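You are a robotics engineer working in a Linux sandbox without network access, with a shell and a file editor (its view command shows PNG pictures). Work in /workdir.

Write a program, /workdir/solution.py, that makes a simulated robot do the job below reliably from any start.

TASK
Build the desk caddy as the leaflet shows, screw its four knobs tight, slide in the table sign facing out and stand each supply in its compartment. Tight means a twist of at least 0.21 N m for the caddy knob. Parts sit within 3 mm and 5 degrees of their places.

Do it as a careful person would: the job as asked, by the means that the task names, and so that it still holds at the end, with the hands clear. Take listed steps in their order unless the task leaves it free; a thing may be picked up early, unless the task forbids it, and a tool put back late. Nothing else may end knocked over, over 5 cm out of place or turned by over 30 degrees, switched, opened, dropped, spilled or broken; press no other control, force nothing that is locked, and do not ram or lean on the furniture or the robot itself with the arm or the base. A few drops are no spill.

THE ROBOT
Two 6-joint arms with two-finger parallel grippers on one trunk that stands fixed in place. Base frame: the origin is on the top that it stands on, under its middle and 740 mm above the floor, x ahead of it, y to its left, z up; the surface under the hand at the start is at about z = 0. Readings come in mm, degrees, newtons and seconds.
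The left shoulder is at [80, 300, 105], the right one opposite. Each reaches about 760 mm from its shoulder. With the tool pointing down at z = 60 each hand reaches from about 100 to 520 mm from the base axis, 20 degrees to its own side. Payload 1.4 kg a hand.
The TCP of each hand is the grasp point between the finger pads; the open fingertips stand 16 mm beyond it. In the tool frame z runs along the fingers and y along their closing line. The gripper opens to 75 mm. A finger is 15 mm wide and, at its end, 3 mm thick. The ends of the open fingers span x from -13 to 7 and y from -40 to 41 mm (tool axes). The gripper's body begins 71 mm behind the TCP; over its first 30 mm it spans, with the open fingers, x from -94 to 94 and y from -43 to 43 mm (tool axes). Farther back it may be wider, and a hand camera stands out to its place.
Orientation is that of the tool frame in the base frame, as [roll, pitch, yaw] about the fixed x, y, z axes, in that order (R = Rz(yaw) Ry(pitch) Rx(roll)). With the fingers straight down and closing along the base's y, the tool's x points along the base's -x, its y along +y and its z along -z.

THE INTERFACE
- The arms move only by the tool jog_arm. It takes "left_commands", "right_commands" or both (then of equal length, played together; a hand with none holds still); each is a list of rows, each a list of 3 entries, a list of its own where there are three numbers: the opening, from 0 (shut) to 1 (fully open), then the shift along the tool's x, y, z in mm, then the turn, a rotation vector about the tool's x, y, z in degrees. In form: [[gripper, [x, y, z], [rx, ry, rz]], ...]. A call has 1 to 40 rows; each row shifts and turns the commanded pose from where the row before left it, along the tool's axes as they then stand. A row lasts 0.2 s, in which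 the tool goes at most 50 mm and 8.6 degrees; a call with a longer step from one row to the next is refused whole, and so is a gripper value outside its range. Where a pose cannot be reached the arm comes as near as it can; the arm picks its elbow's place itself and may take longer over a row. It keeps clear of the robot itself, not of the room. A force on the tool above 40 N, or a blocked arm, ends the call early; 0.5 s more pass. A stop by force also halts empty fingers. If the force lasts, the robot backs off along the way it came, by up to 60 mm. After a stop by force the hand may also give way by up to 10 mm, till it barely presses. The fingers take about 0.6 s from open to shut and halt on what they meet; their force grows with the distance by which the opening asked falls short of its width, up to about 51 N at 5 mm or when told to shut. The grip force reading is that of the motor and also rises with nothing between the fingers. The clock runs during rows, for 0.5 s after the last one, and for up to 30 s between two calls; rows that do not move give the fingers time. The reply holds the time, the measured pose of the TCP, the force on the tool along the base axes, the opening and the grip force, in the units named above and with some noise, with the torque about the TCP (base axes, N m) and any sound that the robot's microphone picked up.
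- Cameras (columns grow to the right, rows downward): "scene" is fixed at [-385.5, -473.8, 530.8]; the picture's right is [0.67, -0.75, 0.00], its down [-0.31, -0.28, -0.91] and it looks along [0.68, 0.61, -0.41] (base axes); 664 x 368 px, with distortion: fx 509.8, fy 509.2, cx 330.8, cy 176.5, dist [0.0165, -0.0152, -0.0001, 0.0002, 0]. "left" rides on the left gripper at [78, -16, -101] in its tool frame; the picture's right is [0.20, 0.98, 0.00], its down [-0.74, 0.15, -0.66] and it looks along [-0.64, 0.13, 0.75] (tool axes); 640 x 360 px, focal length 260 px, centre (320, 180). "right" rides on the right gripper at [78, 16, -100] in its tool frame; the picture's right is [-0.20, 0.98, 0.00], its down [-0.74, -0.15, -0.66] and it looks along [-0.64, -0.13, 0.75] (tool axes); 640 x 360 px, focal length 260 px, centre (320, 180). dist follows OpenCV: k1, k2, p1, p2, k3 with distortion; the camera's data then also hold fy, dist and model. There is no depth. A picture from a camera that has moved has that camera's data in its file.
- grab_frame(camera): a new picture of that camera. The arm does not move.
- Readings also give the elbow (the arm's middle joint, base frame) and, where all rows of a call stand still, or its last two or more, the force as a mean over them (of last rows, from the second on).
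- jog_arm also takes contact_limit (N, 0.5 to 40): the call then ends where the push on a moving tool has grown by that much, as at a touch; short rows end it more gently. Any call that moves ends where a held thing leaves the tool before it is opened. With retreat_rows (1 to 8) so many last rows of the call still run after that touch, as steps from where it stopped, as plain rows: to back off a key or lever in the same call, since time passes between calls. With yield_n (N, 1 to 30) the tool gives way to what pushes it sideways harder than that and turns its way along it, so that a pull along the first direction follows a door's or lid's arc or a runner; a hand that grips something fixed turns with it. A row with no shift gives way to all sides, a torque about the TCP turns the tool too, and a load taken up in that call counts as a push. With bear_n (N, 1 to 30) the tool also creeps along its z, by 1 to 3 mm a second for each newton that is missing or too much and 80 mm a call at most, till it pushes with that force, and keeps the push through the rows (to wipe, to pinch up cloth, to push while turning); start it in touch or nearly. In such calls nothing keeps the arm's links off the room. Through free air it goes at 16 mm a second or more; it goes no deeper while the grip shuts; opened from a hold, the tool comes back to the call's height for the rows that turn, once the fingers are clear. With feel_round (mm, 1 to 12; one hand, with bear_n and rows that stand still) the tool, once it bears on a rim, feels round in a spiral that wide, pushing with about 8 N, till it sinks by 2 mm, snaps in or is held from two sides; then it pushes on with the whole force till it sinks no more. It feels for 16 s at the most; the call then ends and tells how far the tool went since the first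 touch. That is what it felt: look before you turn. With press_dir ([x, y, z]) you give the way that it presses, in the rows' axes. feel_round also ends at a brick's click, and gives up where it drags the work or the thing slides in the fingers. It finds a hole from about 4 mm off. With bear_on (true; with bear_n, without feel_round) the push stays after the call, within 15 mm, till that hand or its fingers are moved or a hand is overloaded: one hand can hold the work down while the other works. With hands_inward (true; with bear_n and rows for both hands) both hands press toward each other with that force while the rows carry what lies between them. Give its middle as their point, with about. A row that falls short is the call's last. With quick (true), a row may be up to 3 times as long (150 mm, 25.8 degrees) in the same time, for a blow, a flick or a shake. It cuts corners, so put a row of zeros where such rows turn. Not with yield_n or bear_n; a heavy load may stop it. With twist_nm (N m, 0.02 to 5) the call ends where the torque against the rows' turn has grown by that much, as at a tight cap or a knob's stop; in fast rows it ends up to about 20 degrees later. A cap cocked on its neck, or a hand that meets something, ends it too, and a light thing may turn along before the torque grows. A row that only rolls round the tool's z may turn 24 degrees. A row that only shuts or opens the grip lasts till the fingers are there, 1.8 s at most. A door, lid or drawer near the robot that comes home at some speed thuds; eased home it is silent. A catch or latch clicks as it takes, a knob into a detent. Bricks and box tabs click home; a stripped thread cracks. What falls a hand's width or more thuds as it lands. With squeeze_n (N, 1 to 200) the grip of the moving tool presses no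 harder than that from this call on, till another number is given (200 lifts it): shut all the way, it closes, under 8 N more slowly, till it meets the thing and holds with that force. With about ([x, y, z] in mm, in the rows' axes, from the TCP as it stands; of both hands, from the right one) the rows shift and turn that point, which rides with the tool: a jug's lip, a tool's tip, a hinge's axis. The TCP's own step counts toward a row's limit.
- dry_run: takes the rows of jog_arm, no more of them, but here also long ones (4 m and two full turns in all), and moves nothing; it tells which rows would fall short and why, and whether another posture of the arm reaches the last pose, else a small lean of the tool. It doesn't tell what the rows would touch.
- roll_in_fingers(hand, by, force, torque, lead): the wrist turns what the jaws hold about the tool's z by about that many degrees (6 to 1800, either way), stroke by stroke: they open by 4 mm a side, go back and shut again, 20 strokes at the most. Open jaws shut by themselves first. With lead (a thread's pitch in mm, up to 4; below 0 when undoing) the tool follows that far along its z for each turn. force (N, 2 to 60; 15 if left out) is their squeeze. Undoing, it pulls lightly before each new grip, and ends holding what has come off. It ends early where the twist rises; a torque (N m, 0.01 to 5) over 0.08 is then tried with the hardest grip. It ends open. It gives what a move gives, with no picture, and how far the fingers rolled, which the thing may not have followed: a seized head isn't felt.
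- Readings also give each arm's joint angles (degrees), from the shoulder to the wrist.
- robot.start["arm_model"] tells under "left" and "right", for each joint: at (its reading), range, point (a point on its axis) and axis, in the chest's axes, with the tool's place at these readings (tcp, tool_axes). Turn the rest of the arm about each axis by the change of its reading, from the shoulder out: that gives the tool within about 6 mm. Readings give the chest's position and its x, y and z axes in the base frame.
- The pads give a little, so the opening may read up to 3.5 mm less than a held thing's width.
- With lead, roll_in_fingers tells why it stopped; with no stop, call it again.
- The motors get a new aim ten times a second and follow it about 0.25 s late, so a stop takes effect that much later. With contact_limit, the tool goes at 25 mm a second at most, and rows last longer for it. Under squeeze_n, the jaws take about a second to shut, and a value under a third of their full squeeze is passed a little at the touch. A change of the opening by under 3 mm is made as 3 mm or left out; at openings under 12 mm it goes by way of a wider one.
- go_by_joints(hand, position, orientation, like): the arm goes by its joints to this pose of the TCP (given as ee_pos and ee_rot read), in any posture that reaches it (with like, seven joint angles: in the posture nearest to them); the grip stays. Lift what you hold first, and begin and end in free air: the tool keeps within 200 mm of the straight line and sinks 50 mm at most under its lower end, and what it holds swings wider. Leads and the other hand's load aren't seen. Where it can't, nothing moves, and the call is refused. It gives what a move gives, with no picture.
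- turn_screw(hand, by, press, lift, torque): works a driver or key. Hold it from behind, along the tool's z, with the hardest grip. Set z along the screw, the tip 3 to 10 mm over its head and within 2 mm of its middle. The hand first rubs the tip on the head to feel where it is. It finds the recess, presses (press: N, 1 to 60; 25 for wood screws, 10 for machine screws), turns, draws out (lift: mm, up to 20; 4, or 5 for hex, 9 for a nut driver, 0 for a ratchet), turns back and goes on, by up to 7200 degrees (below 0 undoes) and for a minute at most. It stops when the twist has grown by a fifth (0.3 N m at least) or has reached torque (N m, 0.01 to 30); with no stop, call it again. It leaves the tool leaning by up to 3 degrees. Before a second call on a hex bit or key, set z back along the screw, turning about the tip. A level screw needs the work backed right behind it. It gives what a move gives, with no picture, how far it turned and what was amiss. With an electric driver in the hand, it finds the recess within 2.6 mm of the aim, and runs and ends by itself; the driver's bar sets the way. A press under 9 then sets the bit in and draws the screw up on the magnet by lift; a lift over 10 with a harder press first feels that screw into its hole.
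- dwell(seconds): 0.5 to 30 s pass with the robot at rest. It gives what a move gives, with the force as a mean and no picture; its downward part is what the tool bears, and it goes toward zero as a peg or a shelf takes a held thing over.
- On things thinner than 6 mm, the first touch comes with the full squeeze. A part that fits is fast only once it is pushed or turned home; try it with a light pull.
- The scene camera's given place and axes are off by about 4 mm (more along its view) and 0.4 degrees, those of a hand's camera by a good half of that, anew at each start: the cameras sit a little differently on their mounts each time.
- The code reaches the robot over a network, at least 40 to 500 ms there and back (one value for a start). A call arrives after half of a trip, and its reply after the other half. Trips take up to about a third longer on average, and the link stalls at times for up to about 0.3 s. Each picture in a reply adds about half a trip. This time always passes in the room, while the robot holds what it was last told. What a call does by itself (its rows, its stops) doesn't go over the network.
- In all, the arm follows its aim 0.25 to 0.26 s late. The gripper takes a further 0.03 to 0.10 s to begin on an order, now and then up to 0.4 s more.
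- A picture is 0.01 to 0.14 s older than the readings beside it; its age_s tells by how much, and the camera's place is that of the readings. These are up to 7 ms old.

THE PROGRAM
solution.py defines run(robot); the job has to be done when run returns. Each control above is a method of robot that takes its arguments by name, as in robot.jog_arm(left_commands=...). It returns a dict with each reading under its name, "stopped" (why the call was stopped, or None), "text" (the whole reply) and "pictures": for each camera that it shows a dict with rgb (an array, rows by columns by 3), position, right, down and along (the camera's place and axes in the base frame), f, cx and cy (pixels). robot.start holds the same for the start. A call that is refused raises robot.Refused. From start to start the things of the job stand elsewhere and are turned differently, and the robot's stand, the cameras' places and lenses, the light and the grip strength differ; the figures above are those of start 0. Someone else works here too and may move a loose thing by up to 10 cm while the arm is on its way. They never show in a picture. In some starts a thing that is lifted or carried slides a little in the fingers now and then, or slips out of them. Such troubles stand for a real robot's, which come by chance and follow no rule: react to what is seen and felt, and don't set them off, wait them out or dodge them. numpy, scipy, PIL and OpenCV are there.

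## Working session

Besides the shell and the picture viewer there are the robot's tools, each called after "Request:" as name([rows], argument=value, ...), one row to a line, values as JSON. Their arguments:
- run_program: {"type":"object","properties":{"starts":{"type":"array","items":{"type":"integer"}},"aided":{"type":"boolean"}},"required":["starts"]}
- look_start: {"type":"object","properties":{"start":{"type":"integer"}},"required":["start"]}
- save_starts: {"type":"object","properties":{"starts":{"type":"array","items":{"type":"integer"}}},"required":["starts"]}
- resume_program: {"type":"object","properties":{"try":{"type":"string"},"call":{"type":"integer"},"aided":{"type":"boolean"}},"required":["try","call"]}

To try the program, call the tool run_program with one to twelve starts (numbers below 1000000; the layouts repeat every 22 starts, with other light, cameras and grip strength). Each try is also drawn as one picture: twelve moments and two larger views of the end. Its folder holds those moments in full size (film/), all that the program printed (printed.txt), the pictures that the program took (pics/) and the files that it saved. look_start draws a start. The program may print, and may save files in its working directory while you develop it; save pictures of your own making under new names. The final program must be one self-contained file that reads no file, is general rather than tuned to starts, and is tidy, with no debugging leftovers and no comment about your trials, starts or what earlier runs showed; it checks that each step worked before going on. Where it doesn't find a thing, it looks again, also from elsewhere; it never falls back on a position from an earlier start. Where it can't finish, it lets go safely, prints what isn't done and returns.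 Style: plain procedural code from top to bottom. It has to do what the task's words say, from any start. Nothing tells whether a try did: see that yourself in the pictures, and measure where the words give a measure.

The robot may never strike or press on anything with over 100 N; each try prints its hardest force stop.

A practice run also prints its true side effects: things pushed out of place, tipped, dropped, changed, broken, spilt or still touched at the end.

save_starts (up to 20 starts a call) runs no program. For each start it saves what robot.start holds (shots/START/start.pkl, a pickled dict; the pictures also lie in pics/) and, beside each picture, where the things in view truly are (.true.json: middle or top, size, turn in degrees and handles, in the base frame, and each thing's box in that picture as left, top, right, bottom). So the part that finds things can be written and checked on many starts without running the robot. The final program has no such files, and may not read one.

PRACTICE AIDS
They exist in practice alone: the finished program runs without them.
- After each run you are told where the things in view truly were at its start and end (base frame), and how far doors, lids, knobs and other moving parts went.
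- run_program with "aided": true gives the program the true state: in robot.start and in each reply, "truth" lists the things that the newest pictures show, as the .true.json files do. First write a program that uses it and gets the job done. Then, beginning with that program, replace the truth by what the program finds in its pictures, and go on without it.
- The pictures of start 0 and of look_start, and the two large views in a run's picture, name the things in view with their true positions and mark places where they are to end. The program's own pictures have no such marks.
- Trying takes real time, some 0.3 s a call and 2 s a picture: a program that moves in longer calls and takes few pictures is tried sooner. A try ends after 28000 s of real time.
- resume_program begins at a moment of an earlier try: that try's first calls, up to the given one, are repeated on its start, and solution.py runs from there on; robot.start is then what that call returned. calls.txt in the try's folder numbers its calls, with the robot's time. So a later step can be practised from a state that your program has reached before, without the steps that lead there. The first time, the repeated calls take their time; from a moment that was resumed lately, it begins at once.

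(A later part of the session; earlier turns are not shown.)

```bash
cd /workdir; cat src/h_planning.py
```

```text
# ---------------------------------------------------------------- choosing hand, grasp and seat

EASY, HARDEST = 2.7, 14
WAY_IN, WAY_OUT, SHORT, LIFT, STROKE_STEP = 20, 12, 22, 15, 7.0
CADDY_OUTLINE = np.array([(x, y, 8) for x in range(-70, 71, 20) for y in range(-70, 71, 20) if 70 in (abs(x), abs(y))], float)


def supposing(job, thing, **changes):
    """The job as it would be with the thing changed so, and that thing."""
    moved = dict(thing, **changes)
    things = [moved if t is thing else t for t in job["things"]]
    return dict(job, things=things, caddy=things[0]), moved


def tilt_of(tools):
    return np.degrees(np.arccos(np.clip(-tools[..., Z, Z], -1, 1)))


def strain(job, hand, tools, width, ignore=None):
    """For each row of tool poses, how near it comes to the joints' limits and to things; infinite if too near."""
    q = joints_to_reach(job, hand, tools)
    room, gap = joint_room(q).min(1), np.zeros(len(q))
    within = room > 1
    for barred in job["barred"][hand]:
        within &= np.abs(q - barred).max(2).min(1) > 7
    if within.any():
        gaps, heights = clearance(job, hand, q[within].reshape(-1, 6), width, ignore=ignore)
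        gap[within] = np.minimum(gaps, 4 * heights).reshape(within.sum(), -1).min(1)
    chance = job["random"].uniform(0, min(job["troubles"], 4) / 2, len(q))
    near_limits = 1.5 * ramp(room, 16, 3) + 2 * ramp(room, 4, 1)
    return np.where(gap > 0, near_limits + ramp(gap, 7, 0) + tilt_of(tools[:, 0]) / 50 + chance, np.inf)


def eased(job, hand, tools, pivot=np.zeros(3), room=6):
    """These tool poses, pitched about a pivot in the pads' plane where a joint would have less than this room."""
    options = tools[..., None, :, :] @ pose(pivot, spin(Y, np.array([0, 4, -4, 8, -8, 12, -12, 16, -16, 21, -21.0]))) @ pose(-pivot)
    best = np.minimum(joint_room(joints_to_reach(job, hand, options)), room).argmax(-1)
    return np.take_along_axis(options, best[..., None, None, None], -3)[..., 0, :, :]


def backed_off(job, hand, at, distance):
    """Tool poses back from these along the fingers, and more upward where the camera hangs low under the hand."""
    upward = ramp(-at[..., Z, X], 0.55, 0.95)
    return eased(job, hand, at @ pose(-distance * np.stack([upward, 0 * upward, 1 - upward / 2], -1)))


def drawn_up(job, hand, at):
    """Tool poses after a thing is lifted off its place and drawn back along the fingers."""
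    return backed_off(job, hand, raised(at, LIFT), LIFT)


def strain_to_take(job, hand, thing, grasps):
    at = thing["pose"] @ grasps
    before = backed_off(job, hand, at, thing["standoff"])
    eyes = (before @ job["mount"][hand])[:, None, :3, 3]
    sight_lines = eyes + np.linspace(0.3, 1, 20)[:, None] * (apply(thing["pose"], thing["marks"][0]) - eyes)
    hidden = ramp(gap_to_things(dict(job, racks=[]), sight_lines, np.zeros(20), thing), 12, 0)
    tools = np.stack([at, before, backed_off(job, hand, at, SHORT + 5), drawn_up(job, hand, at)], 1)
    lever = np.abs(grasps[:, Z, 3] - thing["marks"][0, Z]) * np.hypot(*thing["pose"][:2, Z])
    cost = strain(supposing(job, thing, margin=-3)[0], hand, tools, thing["thickness"] + WAY_IN)
    return cost + hidden + askew(thing, grasps) / 10 + lever / 15


def waiting_height(job, thing):
    """How high over its seat a thing is clear of all that is in the caddy."""
    return max(thing["entry"] + 20, job["caddy"]["model"]["bounds"][1][Z] + 10 - thing["seats"][0][Z, 3])


def strain_to_seat(job, hand, thing, seats, grasps):
    """The strain for each seat with each grasp; the camera should see much of the caddy from over the seat."""
    tools, which = np.unique((seats[:, None] @ flattened(thing, grasps)).reshape(-1, 4, 4).round(5), axis=0, return_inverse=True)
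    at, caddy = job["caddy"]["pose"] @ raised(tools, thing["release"]), job["caddy"]["pose"]
    over = raised(at, waiting_height(job, thing) - thing["release"])
    swung = [turned(raised(at, height), angle) for angle in thing["swing"] for height in (0, 25)]
    cost = strain(job, hand, np.stack([at, over] + swung, 1), thing["thickness"] + WAY_OUT)
    cost += ramp(np.linalg.norm(at[:, :2, 3] - arm_root(hand)[:2], axis=1), 380, 560)
    seen = sight_of(over @ job["mount"][hand], open_view(job, hand, thing["thickness"]), apply(caddy, CADDY_OUTLINE)) > 0
    cost += 2 * ramp(seen.mean(1), 0.5, 0.15) + np.where((tilt_of(at) > thing["steepest"]) | (seen.mean(1) < 0.15), np.inf, 0)
    return cost[which].reshape(len(seats), -1)


def is_in(thing):
    return thing["state"] in ("started", "built")


def free_seats(job, thing):
    taken = [t["seat"][:3, 3] for t in job["things"] if is_in(t) and t["name"] == thing["name"]]
    return np.array([s for s in thing["seats"] if all(np.linalg.norm(s[:3, 3] - place) > 20 for place in taken)])


def way_to_take(job, hand, thing, grasps):
    """The hand, the thing, those of the grasps by which it can take the thing, and their strain.

    The grasp in which a thing is held counts as the harder the more often it has failed.
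    """
    if job["held"][hand]:
        return hand, thing, inv(thing["grip"])[None], np.full(1, 2.0 * thing["tries"])
    cost = strain_to_take(job, hand, thing, grasps)
    return hand, thing, grasps[np.isfinite(cost)], cost[np.isfinite(cost)]


def ways_to_take(job, things):
    """The ways in which the hands can take one of the things, the easiest first; a thing that is held goes before all."""
    pairs = [(hand, held) for hand, held in job["held"].items() if held] or [(hand, t) for hand in job["hands"] for t in things]
    ways = [way_to_take(job, hand, thing, thing["grasps"]) for hand, thing in pairs]
    return sorted([way for way in ways if len(way[3])], key=lambda way: way[3].min())


def best_way(job, ways):
    """The least strain with which a thing can be built in, and the hand, thing, grasp and seat for it."""
    best = (np.inf,)
    for hand, thing, grasps, taking in ways:
        if taking.min(initial=np.inf) < best[0]:
            seats = free_seats(job, thing)
            cost = taking + strain_to_seat(job, hand, thing, seats, grasps)
            seat, grasp = np.unravel_index(cost.argmin(), cost.shape)
            if cost.min() < best[0]:
                best = (cost.min(), hand, thing, grasps[grasp], seats[seat])
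    return best


def gap_on_table(job, points, ignore):
    """For each row of points near the table, the least gap to things, fixtures and whatever else lies about."""
    radii = np.zeros(points.shape[1])
    clutter = job["clutter"].query(points[..., :2])[0].min(1)
    return np.minimum.reduce([gap_to_things(job, points, radii, ignore), gap_to_fixtures(job, points, radii), clutter,
                              gap_to_balls(points, radii, COLUMN_BALLS[:, :3], COLUMN_BALLS[:, 3] + 25)])


def slide_path(start, goal):
    """Poses by which the caddy slides and turns from start to goal, both included."""
    shift, turn = (goal - start)[:3, 3], wrap(yaw_of(goal) - yaw_of(start))
    shares = np.linspace(0, 1, int(max(np.linalg.norm(shift) / 8, abs(turn) / 4)) + 2)
    return pose(shares[:, None] * shift) @ turned(start, shares * turn)


def best_handle(job, goal):
    """The least strain with which the caddy can be slid to the goal, and the hand, part and grasp for it."""
    caddy, best = job["caddy"], (np.inf,)
    path = slide_path(caddy["pose"], goal)
    gaps = gap_on_table(job, apply(path, CADDY_OUTLINE), caddy)
    if gaps.min() < min(10, gaps[0] - 1):
        return best
    for hand in [hand for hand in job["hands"] if not job["held"][hand]]:
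        for part in [t for t in job["things"] if t["state"] == "built" and len(t["handles"])]:
            grasps = part["seat"] @ part["handles"]
            along = path[::3] @ grasps[:, None]
            along = np.concatenate([along, (goal @ grasps)[:, None], raised(goal @ grasps, 50)[:, None]], 1)
            at = caddy["pose"] @ grasps
            cost = strain(job, hand, np.stack([at, backed_off(job, hand, at, part["standoff"])], 1), part["thickness"] + WAY_IN)
            cost += strain(job, hand, along, part["thickness"] + WAY_IN, caddy)
            if cost.min() < best[0]:
                best = (cost.min(), hand, part, grasps[cost.argmin()])
    return best


def best_slide(job, strain_there, limit, least=0.0):
    """The best new pose for the caddy if, with the trouble of getting there, it makes a strain less than the limit."""
    caddy, best = job["caddy"], None
    goals = shifted(caddy["pose"], 70, 35, range(-150, 151, 30 if limit < HARDEST / 2 else 15))
    steps = offset(caddy["pose"], goals)
    trouble = 1 + np.linalg.norm(steps[:, :2], axis=1) / 50 + np.abs(steps[:, 5]) / 120
    for n in np.argsort(trouble)[1:]:
        if trouble[n] + least > limit:
            break
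        handle = best_handle(job, goals[n])
        if np.isfinite(handle[0]):
            cost = trouble[n] + handle[0] / 3 + strain_there(supposing(job, caddy, pose=goals[n])[0])
            if cost < limit:
                limit, best = cost - 0.3, handle[1:] + (goals[n],)
    return limit, best


def strain_with_relay(job, things):
    """The least strain with which one of the things can be taken and, in another grasp if need be, built in."""
    for _, thing, _, taking in ways_to_take(job, things)[:1]:
        grasps = thing["grasps"]
        return taking.min() + best_way(job, [(hand, thing, grasps, np.zeros(len(grasps))) for hand in job["hands"]])[0]
    return np.inf


def free_spots(job, thing, count):
    """Upright poses for the thing: in its rack, or on bare parts of the table, drawn by chance."""
    if thing["rack"]:
        return turned(levelled(thing["taken at"], thing["rest"]), [0, 180])
    places = job["random"].uniform([40, -750, 0], [400, 750, 0], (40 * count, 3))
    places = places[gap_on_table(job, places[:, None] + [0, 0, 15], thing) > 55][:count]
    return pose(places, spin(Z, job["random"].uniform(0, 360, len(places))))


def best_relay(job, ways, strain_there, limit):
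    """The best spot to stand a thing on if, with the trouble of getting it there, that makes a strain less than the limit."""
    best = None
    for hand, thing, grasps, taking in [way for way in ways if job["held"][way[0]] or not way[1]["rack"]][:2]:
        spots = free_spots(job, thing, 300)
        for spot in spots[np.argsort(np.linalg.norm((spots - job["caddy"]["pose"])[:, :2, 3], axis=1))[:150]]:
            there, moved = supposing(dict(job, held=dict.fromkeys(SIDE)), thing, pose=spot)
            bringing = 2 + taking * (not job["held"][hand]) + strain_to_take(there, hand, moved, flattened(thing, grasps))
            if bringing.min() + 0.5 < limit:
                cost = bringing.min() + strain_there(there, moved)
                if cost < limit:
                    limit, best = cost - 0.3, (hand, thing, grasps[bringing.argmin()], spot)
    return limit, best


def best_stroke(job, knob):
    """The hand that can turn farthest round a knob on its stud, and its grasps along that clockwise stroke."""
    grasps, strokes = turned(raised(knob["seat"] @ knob["grasps"][0], 1), np.arange(360, -360, -STROKE_STEP)), []
    tools = job["caddy"]["pose"] @ grasps
    for hand in job["hands"]:
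        free = np.isfinite(strain(job, hand, np.stack([tools, raised(tools, knob["standoff"])], 1), knob["thickness"] + WAY_IN))
        free &= np.minimum(*(joint_room(joints_to_reach(job, hand, raised(tools, z))) for z in (0, -40))) > 9
        strokes += [(hand, knob, grasps[stretch]) for stretch in ndimage.find_objects(ndimage.label(free)[0])]
    strokes = [stroke for stroke in strokes if len(stroke[2]) > 7]
    if not strokes:
        raise RuntimeError("no hand can turn the knob")
    return max(strokes, key=lambda stroke: len(stroke[2]) + 5 * (stroke[0] == job["at work"]))


def easier_plans(job, ways, limit):
    """Plans to slide the caddy or to stand a thing elsewhere after which it is built in with less strain, the best last."""
    def after_slide(there):
        return best_way(there, [way_to_take(there, *way[:3]) for way in ways[:2]])[0]

    def after_relay(there, moved):
        return best_way(there, ways_to_take(there, [moved]))[0]

    limit, slide = best_slide(job, after_slide, limit, ways[0][3].min())
    return [(slide_caddy, slide), (relay, best_relay(job, ways, after_relay, limit)[1])]


def clearing_plans(job, things):
    """Plans to get the caddy or a neighbour out of the way to one of the things, the best last."""
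    def afterwards(there, *_):
        return strain_with_relay(there, things)

    neighbours = [t for t in standing_things(job)[1:] if t["name"] != things[0]["name"]
                  and np.linalg.norm((t["pose"] - things[0]["pose"])[:2, 3]) < 160]
    limit, slide = best_slide(job, afterwards, min(afterwards(job), HARDEST) + job["troubles"], 3)
    return [(slide_caddy, slide), (relay, best_relay(job, ways_to_take(job, neighbours), afterwards, limit)[1])]


def building_plans(job, things):
    """Plans toward building in one of the things, the best last."""
    ways = ways_to_take(job, things)
    limit, *way = best_way(job, ways)
    note("direct", things[0]["name"], limit)
    choices = [(build, way)] + (easier_plans(job, ways, min(limit, HARDEST)) if ways and limit > EASY else [])
    return choices if any(plan for _, plan in choices) else clearing_plans(job, things)


def choose(job, things):
    """What to do next toward building in one of these things: a function and its arguments.

    Any other thing that a hand holds or that lies on the base is stood on the table first.
    """
    for knob in [t for t in things if t["state"] == "started"]:
        return tighten, best_stroke(job, knob)
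    on_base = [t for t in standing_things(job) if is_lying(t) and grounded(job, apply(t["pose"], t["marks"]))[:, Z].any()]
    strays = [way for way in ways_to_take(job, on_base) if all(way[1] is not t for t in things)]
    if strays:
        choices = [(relay, best_relay(job, strays, lambda there, moved: strain_with_relay(there, [moved]), HARDEST)[1])]
    else:
        choices = building_plans(job, things)
    if not any(plan for _, plan in choices):
        raise RuntimeError(f"no hand can bring the {things[0]['name']} to its seat")
    choice = [choice for choice in choices if choice[1]][-1]
    note("choice", choice[0].__name__, choice[1][0], choice[1][1]["name"], tilt_of(choice[1][2]), choice[1][3][:2, 3], yaw_of(choice[1][3]))
    return choice
```

```bash
cd /workdir; cat src/i_skills.py
```

```text
# ---------------------------------------------------------------- taking and letting go

AT_GRASP = [2.2, 2.2, 2.2, 2, 2, 2.5]


def shows(job, view, thing, span):
    """Fits a standing thing to this view, looking wider if need be; tells whether it is there."""
    return locate(job, view, thing, span, 6) or locate(job, view, thing, 48, 3)


def see(job, view, thing, span=6):
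    if not shows(job, view, thing, span):
        thing["state"] = "lost"
        raise RuntimeError(f"the {thing['name']} is not where it was")


def see_held(job, view):
    thing = job["held"][view["hand"]]
    if not locate_in_hand(job, view, thing):
        raise RuntimeError(f"the {thing['name']} does not sit in the fingers as it should")


def reach_round(job, hand, thing, grasp, part):
    """Brings the open fingers to this grasp, guided by the camera; gives up if the thing stands otherwise than planned."""
    planned, lags = thing["pose"], []
    before = backed_off(job, hand, planned @ grasp, part["standoff"])
    short = inv(planned) @ backed_off(job, hand, planned @ grasp, SHORT)
    job["opening"][hand] = part["thickness"] + WAY_IN
    travel(job, hand, joints_to_reach(job, hand, before))
    for attempt in range(8):
        view = look(job, hand)
        see(job, view, thing, 6 if attempt else 28)
        at = thing["pose"] @ grasp
        if np.abs(offset(planned, thing["pose"])).max() > 10:
            move_straight(job, hand, before)
            return False
        if not attempt and not would_follow(job, hand, joints_to_reach(job, hand, np.array([thing["pose"] @ short, at, drawn_up(job, hand, at)]))):
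            job["barred"][hand].append(joints_to_reach(job, hand, at))
            return False
        miss = offset(thing["pose"] @ short, view["tool"])
        note("reach miss", miss)
        if (np.abs(miss) < np.array([1.8, 1.5, 4, 1.3, 1.3, 1.3]) * (1 + attempt / 8)).all():
            move_straight(job, hand, at @ inv(view["tool"]) @ true_pose(job, hand, job["aim"][hand]), 8, 3)
            if settle(job, hand, at, AT_GRASP):
                return True
            break
        approach(job, hand, thing["pose"] @ short, lags, -8 * at[:3, Z])
    raise RuntimeError(f"the hand does not settle over the {thing['name']}")


def shut_on(job, hand, thickness, squeeze=200):
    """Shuts the fingers; tells whether they hold something of this thickness."""
    set_opening(job, hand, 0, rest=6, squeeze_n=squeeze)
    width = job["reading"][hand + "_gripper_width"]
    note("width", width, thickness)
    return max(1.2, thickness - 4) < width < thickness + 2.5


def take(job, hand, thing, grasp):
    """Picks up a standing thing, unless the hand has it already; tells whether it stood as planned."""
    if job["held"][hand]:
        return True
    if not reach_round(job, hand, thing, grasp, thing):
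        return False
    view = look(job, hand)
    locate(job, view, thing)
    note("at grasp", offset(thing["pose"] @ grasp, view["tool"]))
    if not shut_on(job, hand, thing["thickness"] + askew(thing, grasp) / 6, 10 if askew(thing, grasp) > 3 else thing["squeeze"]):
        raise RuntimeError(f"the fingers missed the {thing['name']}")
    grip = flat_grip(flattened(thing, grasp), inv(thing["pose"]) @ view["tool"])
    thing.update({"state": "held", "grip": grip, "flat grip": grip, "fits": [], "taken at": thing["pose"], "tries": 0})
    job["held"][hand] = thing
    start = true_pose(job, hand, job["aim"][hand])
    move_straight(job, hand, eased(job, hand, raised(start, LIFT), grip[:3, 3], -1), 8, rest=0)
    move_straight(job, hand, drawn_up(job, hand, start), 8, squeeze_n=thing["squeeze"])
    see_held(job, look(job, hand))
    return True


def note_sag(job, hand):
    """Notes how far the free hand hangs under its aim."""
    job["sag"] = (true_pose(job, hand, job["aim"][hand]) - true_pose(job, hand))[Z, 3]


def open_up(job, hand, thickness):
    """Takes the push off and opens the fingers a little."""
    carry_on(job, hand, [0, 0, (true_pose(job, hand) - true_pose(job, hand, job["aim"][hand]))[Z, 3] + job["sag"]])
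    set_opening(job, hand, thickness + WAY_OUT, rest=3)


def let_go(job, hand):
    thing = job["held"][hand]
    open_up(job, hand, thing["thickness"])
    job["held"][hand], thing["state"] = None, "lost"
    carry_on(job, hand, [0, 0, 45], mm=12)


def set_down(job, hand, spot):
    """Stands the held thing on the table, or back in its rack."""
    thing, lags = job["held"][hand], []
    travel(job, hand, joints_to_reach(job, hand, raised(spot, 40) @ inv(thing["grip"])))
    for _ in range(3):
        see_held(job, look(job, hand))
        approach(job, hand, raised(spot, 12 + 6 * thing["rack"]) @ inv(thing["grip"]), lags, [0, 0, 10])
    note_sag(job, hand)
    if not thing["rack"]:
        carry_on(job, hand, [0, 0, -5 - (true_pose(job, hand) @ thing["grip"])[Z, 3]], mm=4)
    elif not slide_down(job, hand, inv(job["caddy"]["pose"]) @ spot, 18, 0, 5):
        raise RuntimeError(f"the {thing['name']} does not go back into its rack")
    let_go(job, hand)
    thing.update(state="loose", pose=spot, rest=thing["rests"][0])
    see(job, look(job, hand), thing, 12)


def relay(job, hand, thing, grasp, spot):
    if take(job, hand, thing, grasp):
        set_down(job, hand, spot)


def slide_caddy(job, hand, part, grasp, goal):
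    """Slides and turns the caddy on the table by one of its parts."""
    caddy = job["caddy"]
    if not reach_round(job, hand, caddy, grasp, part):
        return
    note_sag(job, hand)
    shut_on(job, hand, part["thickness"])
    path, aim = slide_path(caddy["pose"], goal), true_pose(job, hand, job["aim"][hand])
    drive(job, hand, joints_to_reach(job, hand, path @ inv(caddy["pose"]) @ aim))
    caddy["pose"] = levelled(true_pose(job, hand) @ inv(grasp), np.eye(4))
    open_up(job, hand, part["thickness"])
    carry_on(job, hand, [0, 0, 50], mm=12)
    see(job, look(job, hand), caddy, 16)


# ---------------------------------------------------------------- putting things into the caddy

SEARCH = [(0, 0), (0, 0), (0, 0.8), (0, -0.8), (0.8, 0), (-0.8, 0), (0.8, 1.4), (-0.8, -1.4)]


def from_seat(job, hand, seat, q=None):
    """How far the held thing is from its seat in the caddy, along and about the seat's axes."""
    return offset(job["caddy"]["pose"] @ seat, true_pose(job, hand, q) @ job["held"][hand]["grip"])


def line_up(job, hand, place, lags):
    """Brings the held thing to this place over the caddy, guided by the camera."""
    thing, caddy = job["held"][hand], job["caddy"]
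    for attempt in range(10):
        approach(job, hand, caddy["pose"] @ place @ inv(thing["grip"]), lags, [0, 0, 10])
        view = look(job, hand)
        see(job, view, caddy)
        see_held(job, view)
        miss = from_seat(job, hand, place)
        note("line up miss", miss)
        if (np.abs(miss) < np.array([0.9, 0.8, 2.5, 0.9, 0.9, 0.7 if has_heading(thing) else 9]) * (1 + attempt / 6)).all():
            return note_sag(job, hand)
    raise RuntimeError(f"the {thing['name']} does not settle over its seat")


def lower_to(job, hand, seat, height):
    """Leads the held thing toward this height over its seat; tells how high it has come to rest."""
    carry_on(job, hand, [0, 0, height - from_seat(job, hand, seat, job["aim"][hand])[Z] + job["sag"]], mm=4)
    note("lower", height, from_seat(job, hand, seat), job["reading"][hand + "_wrist_force"])
    return from_seat(job, hand, seat)[Z]


def jiggle(job, hand, seat, size):
    """Shifts and turns the held thing a little each way, to free it from an edge."""
    frame, start = job["caddy"]["pose"] @ seat, true_pose(job, hand, job["aim"][hand])
    steps = size * np.array([(1, 0, 0), (0, 1, 0.4), (-1, 0, 0), (0, -1, -0.4), (0.7, 0.7, -0.4), (-0.7, -0.7, 0.4), (0.3, 0.3, 0), (0, 0, 0)])
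    drive(job, hand, joints_to_reach(job, hand, np.array([frame @ upright(x, y, 0, yaw) @ inv(frame) @ start for x, y, yaw in steps])))
    note("jiggle", from_seat(job, hand, seat))
    return from_seat(job, hand, seat)[Z]


def slide_down(job, hand, seat, start, end, slack):
    """Leads the held thing down between two heights, freeing it where it catches; tells whether it got there."""
    for height in np.linspace(start, end, int((start - end) / 9) + 2)[1:]:
        reached = lower_to(job, hand, seat, height - 3 * (height == end))
        allowed = height + (slack if height == end else max(slack, 3.5))
        for size in (1.3, 2.5, 4):
            if reached > allowed:
                reached = jiggle(job, hand, seat, size)
        if reached > allowed:
            return False
    return True


def enter_level(job, hand, seat, lags, _):
    entry = job["held"][hand]["entry"]
    line_up(job, hand, raised(seat, entry + 3), lags)
    return lower_to(job, hand, seat, entry - 7) < entry - 3.5


def enter_by_corner(job, hand, seat, lags, end):
    """Dips one corner of a plate into its groove, pushes it home there and brings the other corner down."""
    plate = job["held"][hand]
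    half, mouth = plate["model"]["bounds"][1][X], raised(seat, plate["entry"])

    def place(x, y, z, slant, yaw):
        tilt = end * slant * np.degrees(np.arcsin(4 / half))
        return mouth @ pose([end * (half + x), y, z], spin(Z, yaw) @ spin(Y, tilt)) @ pose([-end * half, 0, 0])

    def lead(*keys):
        """Leads the plate through these places; tells the heights of its two corners over the mouth."""
        places = [place(*k) for a, b in zip(keys, keys[1:]) for k in np.linspace(a, b, int(np.abs(np.subtract(a, b)).max() / 1.5) + 3)[1:]]
        tools = job["caddy"]["pose"] @ np.array(places) @ inv(plate["grip"])
        drive(job, hand, joints_to_reach(job, hand, tools) + usual_lag(lags))
        corners = apply(inv(job["caddy"]["pose"] @ mouth) @ true_pose(job, hand) @ plate["grip"], np.outer([end, -end], [half, 0, 0]))
        note("corners", corners[0, X] * end - half, corners[:, Y], corners[:, Z], job["reading"][hand + "_wrist_force"])
        return corners[:, Z]

    over, dipped, level = (-1.8, 0, 3, 1, 0), (-1.8, 0, -5.5, 1, 0), (2.5, 0, -6, 0, 0)
    line_up(job, hand, place(*over), lags)
    if lead(over, dipped)[0] > -3 and lead(dipped, (-1.8, 3, -5.5, 1, 0), (-1.8, -3, -5.5, 1, 0), dipped)[0] > -3:
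        return False
    if lead(dipped, (3, 0, -6, 1, 0), level).max() > -3:
        lead(level, (2.5, 0, -6, 0, 2.2), (2.5, 0, -6, 0, -2.2), level)
    return lead(level, (0, 0, -9, 0, 0)).max() < -3.5


def insert(job, hand, seat):
    """Feels for the mouth of the seat and slides the held thing in."""
    thing, lags = job["held"][hand], []
    for attempt, (x, y) in enumerate(SEARCH):
        enter = enter_by_corner if thing["rack"] else enter_level
        if (enter(job, hand, seat @ upright(x, y), lags, (-1) ** attempt)
                and slide_down(job, hand, seat, thing["entry"] - 9, thing["release"], thing["slack"] + 0.4 * attempt)):
            return
        lower_to(job, hand, seat, thing["entry"] + 12)
    raise RuntimeError(f"the {thing['name']} does not go in")


def is_seated(job, view, thing, place):
    """Tells whether the view shows the thing at this place in the caddy."""
    expected = job["caddy"]["pose"] @ place
    bodies = [dict(thing, pose=expected)] + scene(job, view, dict(thing, pose=expected))[1:]
    share = fit(view, bodies, [1, 1, 4, 1, 1, 1 if has_heading(thing) else 1e-3], stages=ROUGH_TO_FINE[1:])
    miss = offset(expected, bodies[0]["pose"])
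    note("seated", thing["name"], share, colour_share(view, bodies), miss)
    return share > 0.3 and colour_share(view, bodies) > 0.3 and np.abs(miss).max() < 4.5


def check_seated(job, hand, thing, place):
    """Looks whether the thing that was let go sits at this place in the caddy, also from other sides."""
    view = look(job, hand)
    for _ in range(3):
        if shows(job, view, job["caddy"], 12) and is_seated(job, view, thing, place):
            return
        view, = look_over(job, hand, apply(job["caddy"]["pose"], CADDY_OUTLINE), 1, [view]) or [view]
    raise RuntimeError(f"the {thing['name']} does not sit in its seat")


def build_in(job, thing, seat, state):
    thing.update(state=state, seat=seat)
    job["caddy"]["model"] = joined([(BASE, np.eye(4))] + [(t["model"], t["seat"]) for t in job["things"] if is_in(t)])


def build(job, hand, thing, grasp, seat):
    """Takes a thing, puts it into its seat and checks that it is there."""
    caddy, threaded = job["caddy"], bool(thing["swing"])
    if not take(job, hand, thing, grasp):
        return
    travel(job, hand, joints_to_reach(job, hand, caddy["pose"] @ raised(seat, waiting_height(job, thing)) @ inv(thing["grip"])))
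    planned = caddy["pose"]
    view = look(job, hand)
    see(job, view, caddy, 16)
    see_held(job, view)
    if np.abs(offset(planned, caddy["pose"])).max() > 15:
        return
    checkpoint(job, "over the seat " + thing["name"])
    thing["tries"] += 1
    move_straight(job, hand, caddy["pose"] @ raised(seat, thing["entry"] + 16) @ inv(thing["grip"]), 15)
    (start_thread if threaded else insert)(job, hand, seat)
    let_go(job, hand)
    check_seated(job, hand, thing, raised(seat, THREAD * threaded))
    build_in(job, thing, seat, "started" if threaded else "built")


# ---------------------------------------------------------------- screwing the knobs

THREAD, PULL, FREE_TURNS, MOST_TURNS = 6.0, 11, 5.6, 9
SNUG, TIGHT, IDLE_TWIST = 0.12, 0.33, 0.08
AT_KNOB = [2.2, 2.2, 1.5, 2, 2, 4]


def twist_on(job, hand):
    return job["reading"][hand + "_moment"][Z]


def press_on(job, hand, force):
    """Presses down with about this force: enough to keep the caddy put, too little to slide the fingers down the knob."""
    for _ in range(3):
        missing = force - job["reading"][hand + "_wrist_force"][Z]
        if missing > 2.5:
            carry_on(job, hand, [0, 0, -min(missing, 12)], mm=8)


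def turn_round(job, hand, middle, degrees, step, sink=0, **options):
    """Turns the aim clockwise round this point of the tool; tells whether the twist that was asked for ended that."""
    start = raised(true_pose(job, hand, job["aim"][hand]), -sink)
    axis, turns = pose(apply(start, middle)), np.linspace(0, -degrees, int(degrees / step + 1.99))[0 if sink else 1:]
    path = joints_to_reach(job, hand, axis @ pose(R=spin(Z, turns)) @ inv(axis) @ start)
    grown = drive(job, hand, path[np.minimum.accumulate(joint_room(path)) > 1], **options)
    note("turn", degrees, grown, twist_on(job, hand), job["reading"][hand + "_wrist_force"], job["reading"][hand + "_gripper_width"], (inv(job["caddy"]["pose"]) @ true_pose(job, hand))[Z, 3] - RIM - 0.6)
    return grown


def comes_along(job, hand, seat):
    """Pulls lightly at the held knob; tells whether the caddy rises with it, or at least is not seen to stay."""
    caddy, knob = job["caddy"], job["held"][hand]
    for pull in (PULL, 2 * PULL):
        lower_to(job, hand, seat, THREAD + pull)
        view, fits = look(job, hand), []
        for rise in (0, pull / 2):
            seen = dict(caddy, pose=raised(caddy["pose"], rise))
            share = fit(view, [seen] + scene(job, view, caddy)[1:], [4, 4, 8, 3, 3, 3])
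            fits.append((share, offset(seen["pose"] @ seat, knob["pose"])[Z]))
        note("pull", np.array(fits).ravel())
        if max(fits)[0] < 0.45 or max(fits)[1] < THREAD + pull / 2:
            return True
    return False


def start_thread(job, hand, seat):
    """Sets the knob on its stud, gives it a first turn and tries whether the thread has caught."""
    knob = job["held"][hand]
    line_up(job, hand, raised(seat, knob["entry"] + 4), [])
    lower_to(job, hand, seat, THREAD - 4)
    jiggle(job, hand, seat, 1.8)
    knob.update(state="threaded", seat=seat, turned=-knob["swing"][-1], idle=[IDLE_TWIST], pulls=0)
    turn_round(job, hand, knob["grip"][:3, 3], -knob["swing"][-1], STROKE_STEP)
    if not comes_along(job, hand, seat):
        knob["state"] = "held"
        raise RuntimeError("the knob's thread has not caught")
    lower_to(job, hand, seat, THREAD - 1)


def pull_tight(job, hand, knob):
    """Turns a snug knob on in small steps; returns the highest twist beyond that of idle turning."""
    twists, idle = [], max(IDLE_TWIST, np.median(knob["idle"]))
    while len(twists) < 12 and max(twists, default=0) < TIGHT:
        if len(twists) % 4 == 0:
            press_on(job, hand, min(15 + 2 * knob["pulls"], 19))
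        turn_round(job, hand, np.zeros(3), 3.5, 1.8)
        twists.append(twist_on(job, hand) - idle)
    note("PULLED", np.array(twists), idle)
    knob["pulls"] += max(twists) > SNUG
    return max(twists)


def tighten(job, hand, knob, grasps):
    """Turns a knob through these grasps, stroke by stroke, till it is snug, and then pulls it tight."""
    caddy, stroke, snug = job["caddy"], STROKE_STEP * (len(grasps) - 1), knob["pulls"] > 0
    if not reach_round(job, hand, caddy, grasps[0], knob):
        return
    while settle(job, hand, caddy["pose"] @ grasps[0], AT_KNOB):
        if knob["turned"] > MOST_TURNS * 360:
            raise RuntimeError("the knob does not come tight")
        if not shut_on(job, hand, knob["thickness"]):
            build_in(job, knob, None, "lost")
            raise RuntimeError("the knob is not on its stud")
        start, twist = true_pose(job, hand, job["aim"][hand]), 0
        if snug:
            twist = pull_tight(job, hand, knob)
            snug = twist > SNUG
        elif knob["turned"] + stroke < FREE_TURNS * 360:
            snug = turn_round(job, hand, np.zeros(3), stroke, 3 * STROKE_STEP, 4, quick=True, twist_nm=2 * SNUG)
            knob["idle"].append(twist_on(job, hand))
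        else:
            press_on(job, hand, 11)
            snug = turn_round(job, hand, np.zeros(3), stroke, STROKE_STEP, twist_nm=SNUG)
        angle = wrap(yaw_of(start @ inv(true_pose(job, hand))) - 150) + 150
        knob["turned"] += max(30, angle)
        move_straight(job, hand, turned(start, -angle), 12, 8, rest=0)
        job["opening"][hand] = knob["thickness"] + WAY_IN + 8
        if twist > max(TIGHT - 0.03 * max(knob["pulls"] - 2, 0), 0.26):
            knob["state"] = "built"
            drive(job, hand, [], rest=3)
            break
        back = np.r_[[angle] * 3, np.linspace(angle, 0, int(abs(angle) / 22) + 2)]
        drive(job, hand, joints_to_reach(job, hand, raised(turned(start, -back), 1)), quick=True)
        see(job, look(job, hand), caddy, 12)
    carry_on(job, hand, [0, 0, 45], mm=12)
    see(job, look(job, hand), caddy, 12)
```

```bash
cd /workdir; cat src/d_motion.py; cat src/z_main.py
```

```text
# ---------------------------------------------------------------- where the hands really are

def read_pose(reading, hand):
    return pose(reading[hand + "_ee_pos"], Rotation.from_euler("xyz", reading[hand + "_ee_rot"], degrees=True).as_matrix())


def motor_joints(job, hand):
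    return joints_for(hand, read_pose(job["reading"], hand))


def true_pose(job, hand, q=None):
    """The fingers' real pose at these motor readings, or at the present ones."""
    error = job["error"][hand]
    return pose(error[6:]) @ tool_at(hand, (motor_joints(job, hand) if q is None else q) + error[:6])


def joints_to_reach(job, hand, T):
    """The motor readings at which the fingers really have the pose T."""
    error = job["error"][hand]
    return joints_for(hand, pose(-error[6:]) @ T) - error[:6]


def other(hand):
    return "left" if hand == "right" else "right"


# ---------------------------------------------------------------- keeping clear

FINGER_BALLS = np.array([(3, 1.5, 13, 3), (-5, 1.5, 7, 3), (4, 2.5, 2, 4), (-15, 2, 0, 4), (2, 3, -12, 6), (-12, 3, -12, 6),
                         (-24, 2, -12, 6), (0, 6, -28, 9), (-18, 5, -28, 9), (-37, 4, -28, 8), (0, 10, -47, 13),
                         (-26, 8, -47, 12), (-52, 6, -50, 12), (2, 13, -60, 14), (-34, 11, -62, 14)])
BODY_BALLS = np.array([(x, y, -90, 24) for x in (-70, -38, -4) for y in (-20, 20)] + [(-44, 0, -125, 45), (40, 0, -112, 16)])
MAST_BALLS = np.array([(0, 0, 5, 52), (0, 0, 55, 38)] + [(-0.34 * (z - 60), 0, z, 28) for z in range(90, 620, 30)])
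COLUMN_BALLS = np.array([(60, y, z, 38) for y in (-300, 300) for z in (15, 45, 75, 105)])
FINGER_ZONES = np.array([(-3, 0, 9, 8), (-10, -8, -20, 24)])
HAND_ZONES = np.array([(-48, 0, -92, 65), (-46, 0, -150, 48), (80, -19, -109, 16)])
FIXED_ZONES = np.array([(66, y, 36, 37) for y in (-375, -225, 225, 375)] + [(59, y, 72, 45) for y in (-300, 300)]
                       + [(-2, 0, 29, 53), (-7, 0, 50, 47)] + [(-0.34 * (z - 55), 0, z, 32) for z in range(90, 400, 35)])
SHOULDER_ZONES = np.array([(-13, 0, -12, 57)])
UPPER_ARM_ZONES = np.array([(9, 0, 35, 40), (0, 0, 89, 38), (-19, 0, 159, 52), (0, 0, 230, 36)])
PARKED = np.array([-15, -30, 85, 75, 90, 0.0])
LEAFLET_SLOPE, LEAFLET_HEIGHT, WRIST_OFF_AXIS = 0.4, 290, 65
NEAREST_LEAFLET, NEAREST_WALL = 400, 570
OVER_EVERYTHING, OVER_CLUTTER, BLOCKED = 145, 65, 100


def on_both_fingers(balls, width):
    return np.vstack([balls * [1, side, 1, 1] + [0, side * width / 2, 0, 0] for side in (1, -1)])


def arm_balls(job, hand, q, width):
    """Centres and radii of balls that cover the hand, and of balls that cover the arm's links."""
    error = job["error"][hand]
    joints, T = arm_chain(hand, q + error[:6])
    local = np.vstack([on_both_fingers(FINGER_BALLS, width), BODY_BALLS, [*apply(job["mount"][hand], np.array([0, 0, -10])), 28]])
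    links = joints[:1] + [a + (b - a) * k / count for a, b, count in zip(joints, joints[1:], (5, 5, 1)) for k in range(1, count + 1)]
    return (apply(T, local[:, :3]) + error[6:], local[:, 3]), (np.stack(links, -2) + error[6:], np.full(len(links), 44.0))


def gap_to_thing(thing, centres, radii):
    model, local = thing["model"], apply(inv(thing["pose"]), centres)[..., None, :]
    beyond = np.maximum(model["low"] - local, local - model["high"])
    round_ones = model["cylinders"]
    beside = np.linalg.norm(local[..., :2] - round_ones[:, :2], axis=-1) - round_ones[:, 2]
    over = np.maximum(round_ones[:, 3] - local[..., Z], local[..., Z] - round_ones[:, 4])
    gaps = [np.linalg.norm(np.maximum(d, 0), axis=-1) + np.minimum(d.max(-1), 0) for d in (beyond, np.stack([beside, over], -1))]
    return (np.concatenate(gaps, -1).min(-1) - radii).min(-1)


def gap_to_balls(centres, radii, other_centres, other_radii):
    distance = np.linalg.norm(centres[..., :, None, :] - other_centres[..., None, :, :], axis=-1)
    return (distance - radii[:, None] - other_radii).min((-1, -2))


def gap_to_zones(hand, q, width):
    """The gap by the robot's own rule, which keeps wide zones round its hand clear of those round its other parts."""
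    own = np.vstack([on_both_fingers(FINGER_ZONES, width), HAND_ZONES * [1, SIDE[hand], 1, 1]])
    centres = apply(tool_at(hand, q), own[:, :3])
    elbow_room = 150.5 + 0.23 * q[..., 1] - q[..., 2]
    gaps = [3 * elbow_room, gap_to_balls(centres, own[:, 3], FIXED_ZONES[:, :3], FIXED_ZONES[:, 3])]
    for arm, angles in ((hand, q), (other(hand), PARKED)):
        shoulder = pose(arm_root(arm), spin(Z, -SIDE[arm] * angles[..., 0])) @ pose([SHOULDER_OUT, 0, 0])
        for frame, zones in ((shoulder, SHOULDER_ZONES), (shoulder @ pose(R=spin(Y, angles[..., 1])), UPPER_ARM_ZONES)):
            gaps.append(gap_to_balls(centres, own[:, 3], apply(frame, zones[:, :3]), zones[:, 3]))
    return np.min(gaps, 0)


def gap_to_room(job, centres, radii):
    """Clearance from the leaflets that lean at the far side of the table and from the walls."""
    x, y, z = np.moveaxis(centres, -1, 0)
    front, (right, left) = np.interp(y, *job["far edge"]), job["side edges"]
    leaflet = np.maximum((front + LEAFLET_SLOPE * z - x) / np.hypot(1, LEAFLET_SLOPE), z - LEAFLET_HEIGHT)
    return (np.minimum.reduce([leaflet, job["back wall"] - x, left - y, y - right]) - radii).min(-1)


def gap_to_fixtures(job, centres, radii):
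    """Clearance from the room and from the camera's mast."""
    return np.minimum(gap_to_room(job, centres, radii), gap_to_balls(centres, radii, MAST_BALLS[:, :3], MAST_BALLS[:, 3]))


def gap_to_things(job, centres, radii, ignore=None):
    """For each row of balls, the least gap to what stands on the table."""
    gap = np.full(len(centres), 999.0)
    for thing in standing_things(job) + job["racks"]:
        near = np.linalg.norm(centres - thing["pose"][:3, 3], axis=-1) - radii < 190
        rows, columns = near.any(1), near.any(0)
        if rows.any() and thing is not ignore:
            gap[rows] = np.minimum(gap[rows], gap_to_thing(thing, centres[rows][:, columns], radii[columns] + thing["margin"]))
    return gap


def clearance(job, hand, q, width, load=None, ignore=None):
    """For each row of q, the least gap from the arm and its load to anything else, and their least height."""
    (centres, radii), (links, link_radii) = arm_balls(job, hand, q, width)
    if load:
        carried = apply(true_pose(job, hand, q) @ load["grip"], load["model"]["points"][::3])
        centres, radii = np.concatenate([centres, carried], -2), np.r_[radii, np.zeros(carried.shape[-2])]
    lowest = (centres[..., Z] - radii).min(-1)
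    gaps = [gap_to_balls(centres, radii, COLUMN_BALLS[:, :3], COLUMN_BALLS[:, 3]),
            gap_to_balls(centres, radii, links[..., :5, :], link_radii[:5] / 2), gap_to_zones(hand, q, width) + min(2 * job["troubles"] - 2, 6),
            ((links[..., -1, :] - arm_root(hand)) * spin(Z, -SIDE[hand] * q[..., 0])[..., X]).sum(-1) - WRIST_OFF_AXIS]
    centres, radii = np.concatenate([centres, links], -2), np.r_[radii, link_radii]
    gaps += [gap_to_fixtures(job, centres, radii), gap_to_things(job, centres, radii, ignore)]
    for their_centres, their_radii in arm_balls(job, other(hand), PARKED, 75):
        gaps.append(gap_to_balls(centres, radii, their_centres[::2], their_radii[::2] + 20 * (their_centres[::2, Z] > 200)))
    return np.nan_to_num([np.min(gaps, 0), lowest], nan=-999)


def standing_things(job):
    """What stands on the table by itself; parts that are built in belong to the caddy's shape."""
    return [t for t in job["things"] if t["state"] == "loose"]


# ---------------------------------------------------------------- moving

FRICTION = np.array([0.2, 0.42, 0.47, 0.38, 0.35, 0.3])


def friction_at(q):
    """By how many degrees each joint trails its motor; at the shoulder that grows with the reach."""
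    return FRICTION + [0, max(0.55 * np.sin(np.radians(q[1])), -0.25), 0, 0, 0, 0]


def rows_through(job, hand, postures):
    poses, opening = tool_at(hand, postures), float(np.clip(job["opening"][hand] / 75, 0, 1))
    return [[opening, step[:3].tolist(), step[3:].tolist()] for step in map(offset, poses[:-1], poses[1:])]


def motor_path(job, hand, path, haste=1):
    """What the motors are told so that the joints follow this path: each is kept ahead by its friction."""
    aim, lead = job["aim"][hand], job["lead"][hand]
    sent = [aim + lead]
    for q in path:
        aim, lead = q, np.clip(lead + 10 * (q - aim), -friction_at(q), friction_at(q))
        sent.extend(joint_path(hand, sent[-1], aim + lead, 49 * haste, 8.4 * haste))
    return sent, aim, lead


def drive(job, hand, path, rest=1, **options):
    """Leads the arm through these joint angles and lets it come to rest.

    Returns whether a twist that was asked for ended the move; any other stop is a mishap.
    """
    sent, aim, lead = motor_path(job, hand, path, 3 if "quick" in options else 1)
    rows = rows_through(job, hand, sent + sent[-1:] * rest)
    for first in range(0, len(rows), 40):
        job["reading"] = job["robot"].jog_arm(**{hand + "_commands": rows[first:first + 40]}, **options)
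        stop = job["reading"]["stopped"] or "out of reach" in job["reading"]["text"] and "a pose is out of reach"
        if stop:
            job["aim"][hand], job["lead"][hand], job["aim known"][hand] = motor_joints(job, hand), np.zeros(6), False
            if "twist_nm" in options and ("twist" in stop or "torque" in stop):
                return True
            job["barred"][hand] += [aim] * ("out of reach" in stop)
            raise RuntimeError(stop.split(";")[0])
    job["aim"][hand], job["lead"][hand] = aim, lead
    return False


def renew_aim(job, hand):
    """Tells the motors outright where to be: at the start and after a stop their aim is known only roughly."""
    q = np.clip(job["aim"][hand], LOWEST, HIGHEST)
    T = tool_at(hand, q)
    job["reading"] = job["robot"].go_by_joints(hand=hand, position=T[:3, 3].tolist(), like=np.insert(q, 2, 0).tolist(),
                                               orientation=Rotation.from_matrix(T[:3, :3]).as_euler("xyz", degrees=True).tolist())
    job["aim"][hand], job["lead"][hand], job["aim known"][hand] = q, np.zeros(6), True


def would_follow(job, hand, path):
    """Asks the robot whether the arm would follow this path, without meeting the robot itself."""
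    sent = np.array(motor_path(job, hand, path)[0])
    postures = sent[np.linspace(0, len(sent) - 1, min(len(sent), 41)).round().astype(int)]
    return "fall short" not in job["robot"].dry_run(**{hand + "_commands": rows_through(job, hand, postures)})["text"]


def joint_path(hand, start, end, mm=42, degrees=7.5):
    """Joint angles from start to end, in even steps no longer than given."""
    fine = tool_at(hand, np.linspace(start, end, 13))
    steps = offset(fine[:-1], fine[1:]) * 12
    count = max(np.linalg.norm(steps[:, :3], axis=1).max() / mm, np.linalg.norm(steps[:, 3:], axis=1).max() / degrees)
    return np.linspace(start, end, int(count) + 2)[1:]


def straight_path(job, hand, start, end, mm=30, degrees=6):
    """Motor angles that lead the fingers straight from one real pose to another."""
    step = offset(start, end)
    count = int(max(np.linalg.norm(step[:3]) / mm, np.linalg.norm(step[3:]) / degrees)) + 1
    return joints_to_reach(job, hand, between(start, end, count))


def move_straight(job, hand, goal, mm=30, degrees=6, **options):
    path = straight_path(job, hand, true_pose(job, hand, job["aim"][hand]), goal, mm, degrees)
    if joint_room(path).min() < -7:
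        raise RuntimeError("a pose is out of reach")
    drive(job, hand, np.clip(path, LOWEST - 1, HIGHEST + 1), **options)


def lifted(hand, q, height, inward):
    """A posture with the wrist higher and nearer to the arm's root; the hand tilts outward as far as it has to."""
    T = tool_at(hand, q)
    wrist = apply(T, WRIST_IN_TOOL)
    out = (wrist - arm_root(hand)) * [1, 1, 0]
    reach = np.linalg.norm(out)
    goal = wrist + [0, 0, height] - out / reach * min(inward, reach - 170)
    for tilt in range(0, 70, 5):
        R = Rotation.from_rotvec(np.cross(out / reach, [0, 0, 1]) * tilt, degrees=True).as_matrix() @ T[:3, :3]
        higher = joints_for(hand, pose(goal - R @ WRIST_IN_TOOL, R))
        if joint_room(higher) > min(1.0, joint_room(q)):
            return higher
    return q


def path_through(hand, stops, *steps):
    return np.vstack([joint_path(hand, a, b, *steps) for a, b in zip(stops, stops[1:])])


def risk_of(job, hand, stops):
    """How much room the way through these postures lacks: 0 if it is wide and high, under 1 if it is wide.

    From BLOCKED on it may not be taken. Near its ends no more room is asked for than the ends have.
    """
    fine = np.vstack([stops[0], path_through(hand, stops, 15, 5)])
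    places, width = tool_at(hand, fine)[:, :3, 3], max(job["opening"][hand], job["reading"][hand + "_gripper_width"])
    from_ends = np.linalg.norm(places[:, None] - places[[0, -1]], axis=2)
    gaps, heights = clearance(job, hand, fine, width, job["held"][hand])

    def lack(room, wanted, less, growth):
        return np.maximum(np.minimum(wanted, (room[[0, -1]] - less + growth * from_ends).min(1)) - room, 0)

    missing, narrow = lack(gaps, 6, 2, 0.1) + lack(heights, job["floor"], 4, 0.4), lack(gaps, 22, 2, 0.1)
    return (missing.any() * BLOCKED + 4 * (missing.max() + missing.mean()) + narrow.any() + narrow.max() + narrow.mean()
            + lack(heights, OVER_EVERYTHING, 4, 0.4).any() / 2)


def eased_way(job, hand, stops):
    """The risk and the stops of a way with more room, found by shifting those between its ends by chance."""
    stops = np.array([stops[0]] + [(a * (2 - k) + b * k) / 2 for a, b in zip(stops, stops[1:]) for k in (1, 2)])
    risk = risk_of(job, hand, stops)
    for spread in [4, 9, 20] * 45:
        first, last = np.sort(job["random"].integers(1, len(stops) - 1, 2))
        other_stops, shift = stops.copy(), job["random"].normal(0, spread, 6) * (job["random"].random(6) < 0.5)
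        other_stops[first:last + 1] = np.clip(stops[first:last + 1] + shift, LOWEST, HIGHEST)
        other_risk = risk_of(job, hand, other_stops)
        if other_risk < risk:
            risk, stops = other_risk, other_stops
        if risk < 1:
            break
    return risk, stops


def free_ways(job, hand, start, end):
    """Stops for ways between two postures that keep clear of everything, those with the most room first."""
    ways = []
    for height, inward in ((0, 0), (40, 0), (80, 0), (130, 0), (80, 100), (180, 60), (130, 200), (40, -70), (130, -70), (220, 300)):
        stops = [start, lifted(hand, start, height, inward), lifted(hand, end, height, inward), end] if height else [start, end]
        ways.append((risk_of(job, hand, stops), stops))
        if ways[-1][0] == 0:
            yield stops
    ways.sort(key=lambda way: way[0])
    yield from [stops for risk, stops in ways if 0 < risk < 1]
    for risk, stops in (eased_way(job, hand, stops) for risk, stops in [way for way in ways if way[0] >= 1][:3]):
        note("eased way", risk)
        if risk < BLOCKED:
            yield stops


def travel_if_free(job, hand, q):
    """Takes the arm through free air to this posture, with the other one parked; tells whether there was a way."""
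    if not job["aim known"][hand]:
        renew_aim(job, hand)
    for stops in free_ways(job, hand, job["aim"][hand], q):
        path = path_through(hand, stops)
        if job["at work"] == other(hand):
            park(job, other(hand))
        if would_follow(job, hand, path):
            job["at work"] = hand
            drive(job, hand, path)
            return True
    return False


def travel(job, hand, q):
    if not travel_if_free(job, hand, q):
        job["barred"][hand].append(q)
        raise RuntimeError("there is no free way")


def set_opening(job, hand, width, **options):
    job["opening"][hand] = width
    drive(job, hand, [], **options)


def park(job, hand):
    travel(job, hand, PARKED)
    job["at work"] = None


def usual_lag(lags):
    return np.mean([lag for lag, _ in lags[-4:]], 0)


def approach(job, hand, goal, lags, back):
    """Backs off and comes to the goal with every joint under way in the direction that it will keep.

    The joints then end with much the same lag behind the aim each time; lags collects it.
    """
    q = joints_to_reach(job, hand, goal)
    run_up = joints_to_reach(job, hand, pose(back) @ goal) - q
    sense = lags[0][1] if lags else np.where(run_up < 0, -1, 1)
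    q = q + (usual_lag(lags) if lags else 0)
    away = q + sense * np.maximum(np.abs(run_up), 0.7)
    if not min(joint_room(q), joint_room(away)) > -1:
        raise RuntimeError("a pose is out of reach")
    drive(job, hand, np.vstack([joint_path(hand, job["aim"][hand], away, 25, 5), [away], joint_path(hand, away, q, 3, 0.8)]))
    lags.append((job["aim"][hand] - motor_joints(job, hand), sense))
    note("lag", lags[-1][0] * -sense, (true_pose(job, hand, q) - true_pose(job, hand))[:3, 3])
    if np.linalg.norm((true_pose(job, hand, q) - true_pose(job, hand))[:3, 3]) > 14:
        raise RuntimeError("something is in the hand's way")


def settle(job, hand, goal, allowed):
    """Corrects the aim a little till the fingers are this near to the goal; tells whether they came near."""
    for _ in range(5):
        miss = np.abs(offset(goal, true_pose(job, hand)))
        note("settle", offset(goal, true_pose(job, hand)))
        if (miss < allowed).all() or np.abs(offset(goal, true_pose(job, hand, job["aim"][hand]))).max() > 14:
            break
        move = joints_to_reach(job, hand, goal) - motor_joints(job, hand)
        drive(job, hand, joint_path(hand, job["aim"][hand], job["aim"][hand] + move * (np.abs(move) > 0.08), 4, 3))
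    return (np.abs(offset(goal, true_pose(job, hand))) < 2 * np.array(allowed)).all()


def carry_on(job, hand, shift, mm=8, **options):
    """Moves the aim straight on by this shift in the room's axes."""
    start = true_pose(job, hand, job["aim"][hand])
    move_straight(job, hand, pose(shift) @ start, mm, **options)


# ---------------------------------------------------------------- the job

def new_job(robot):
    caddy = dict(name="caddy", model=BASE, rest=np.eye(4), signs=np.zeros(1), rack=False, margin=0, state="lost")
    job = {"robot": robot, "reading": robot.start, "random": np.random.default_rng(0), "troubles": 0,
           "caddy": caddy, "things": [caddy] + [dict(kind, state="lost", missing=False) for kind in KINDS for _ in range(kind["count"])],
           "racks": [], "far edge": ([0], [NEAREST_LEAFLET]), "back wall": 600, "side edges": (-NEAREST_WALL, NEAREST_WALL),
           "floor": OVER_EVERYTHING, "hands": list(SIDE), "at work": None, "held": dict.fromkeys(SIDE),
           "error": dict.fromkeys(SIDE, np.zeros(9)), "tint": dict.fromkeys(SIDE, USUAL_TINT),
           "opening": dict.fromkeys(SIDE, 75), "lead": dict.fromkeys(SIDE, np.zeros(6)), "aim known": dict.fromkeys(SIDE, False),
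           "barred": {hand: [] for hand in SIDE}, "aim": {}, "mount": {}}
    for hand in SIDE:
        picture = robot.start["pictures"][hand]
        axes = Rotation.from_matrix(np.array([picture["right"], picture["down"], picture["along"]]).T).as_matrix()
        job["mount"][hand] = inv(read_pose(robot.start, hand)) @ pose(picture["position"], axes)
        job["aim"][hand] = motor_joints(job, hand)
    return job


def attempt(job, action, *arguments):
    """Runs an action and recovers from a mishap; tells whether it went without one."""
    try:
        action(job, *arguments)
        return True
    except (RuntimeError, job["robot"].Refused) as trouble:
        print("Trouble:", trouble)
        if action is not recover:
            attempt(job, recover)
        return False


def recover(job):
    """After a mishap, notes whether the hand still has its thing, lets go of anything else and lifts the hand clear."""
    hand = job["at work"]
    if hand:
        thing, width = job["held"][hand], job["reading"][hand + "_gripper_width"]
        if thing and width < max(1.2, thing["thickness"] - 5):
            job["held"][hand], thing["state"] = None, "lost"
        elif thing and thing["state"] == "threaded":
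            job["held"][hand] = None
            build_in(job, thing, thing["seat"], "started")
        if not job["held"][hand] and job["opening"][hand] == 0 and width > 1.2:
            set_opening(job, hand, width + WAY_OUT, rest=3)
        start = true_pose(job, hand, job["aim"][hand])
        path = straight_path(job, hand, start, raised(start, np.clip(150 - start[Z, 3], 5, 70)), 10)
        drive(job, hand, path[np.minimum.accumulate(joint_room(path)) > 1])


def advance(job, things):
    """Does the next action toward building in one of these things; a lost one is looked for at once and again at last."""
    for thing in [job["caddy"]] + things:
        if thing["state"] == "lost" and (thing is job["caddy"] or not thing["missing"] or all(t["missing"] for t in things)):
            thing["missing"] = True
            search(job, thing)
        thing["missing"] = thing["state"] == "lost"
    action, plan = choose(job, [t for t in things if not t["missing"]])
    action(job, *plan)


def do_step(job, kinds):
    """Builds in all things of these kinds, trying again after mishaps; tells whether they are all in."""
    names, job["troubles"] = [kind["name"] for kind in kinds], 0
    for _ in range(60):
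        left = [t for t in job["things"] if t["name"] in names and t["state"] != "built"]
        if not left or job["troubles"] > 8:
            break
        checkpoint(job, "before " + left[0]["name"])
        job["troubles"] += not attempt(job, advance, left)
    return not left


def put_away(job, hand):
    """Sets down what the hand still holds and parks it."""
    if job["held"][hand]:
        spots = free_spots(job, job["held"][hand], 300)
        tools = spots @ inv(job["held"][hand]["grip"])
        set_down(job, hand, spots[strain(job, hand, np.stack([tools, raised(tools, 50)], 1), 50).argmin()])
    park(job, hand)


def finish_job(job):
    for hand in sorted(SIDE, key=lambda hand: hand != job["at work"]):
        attempt(job, put_away, hand)
    left = [t["name"] for t in job["things"][1:] if t["state"] != "built"]
    print("Not done: " + ", ".join(left) if left else "The caddy is built and filled.")


def run(robot):
    job = new_job(robot)
    if any(attempt(job, survey) for _ in range(3)):
        for kinds in STEPS:
            if not do_step(job, kinds):
                break
    finish_job(job)
```

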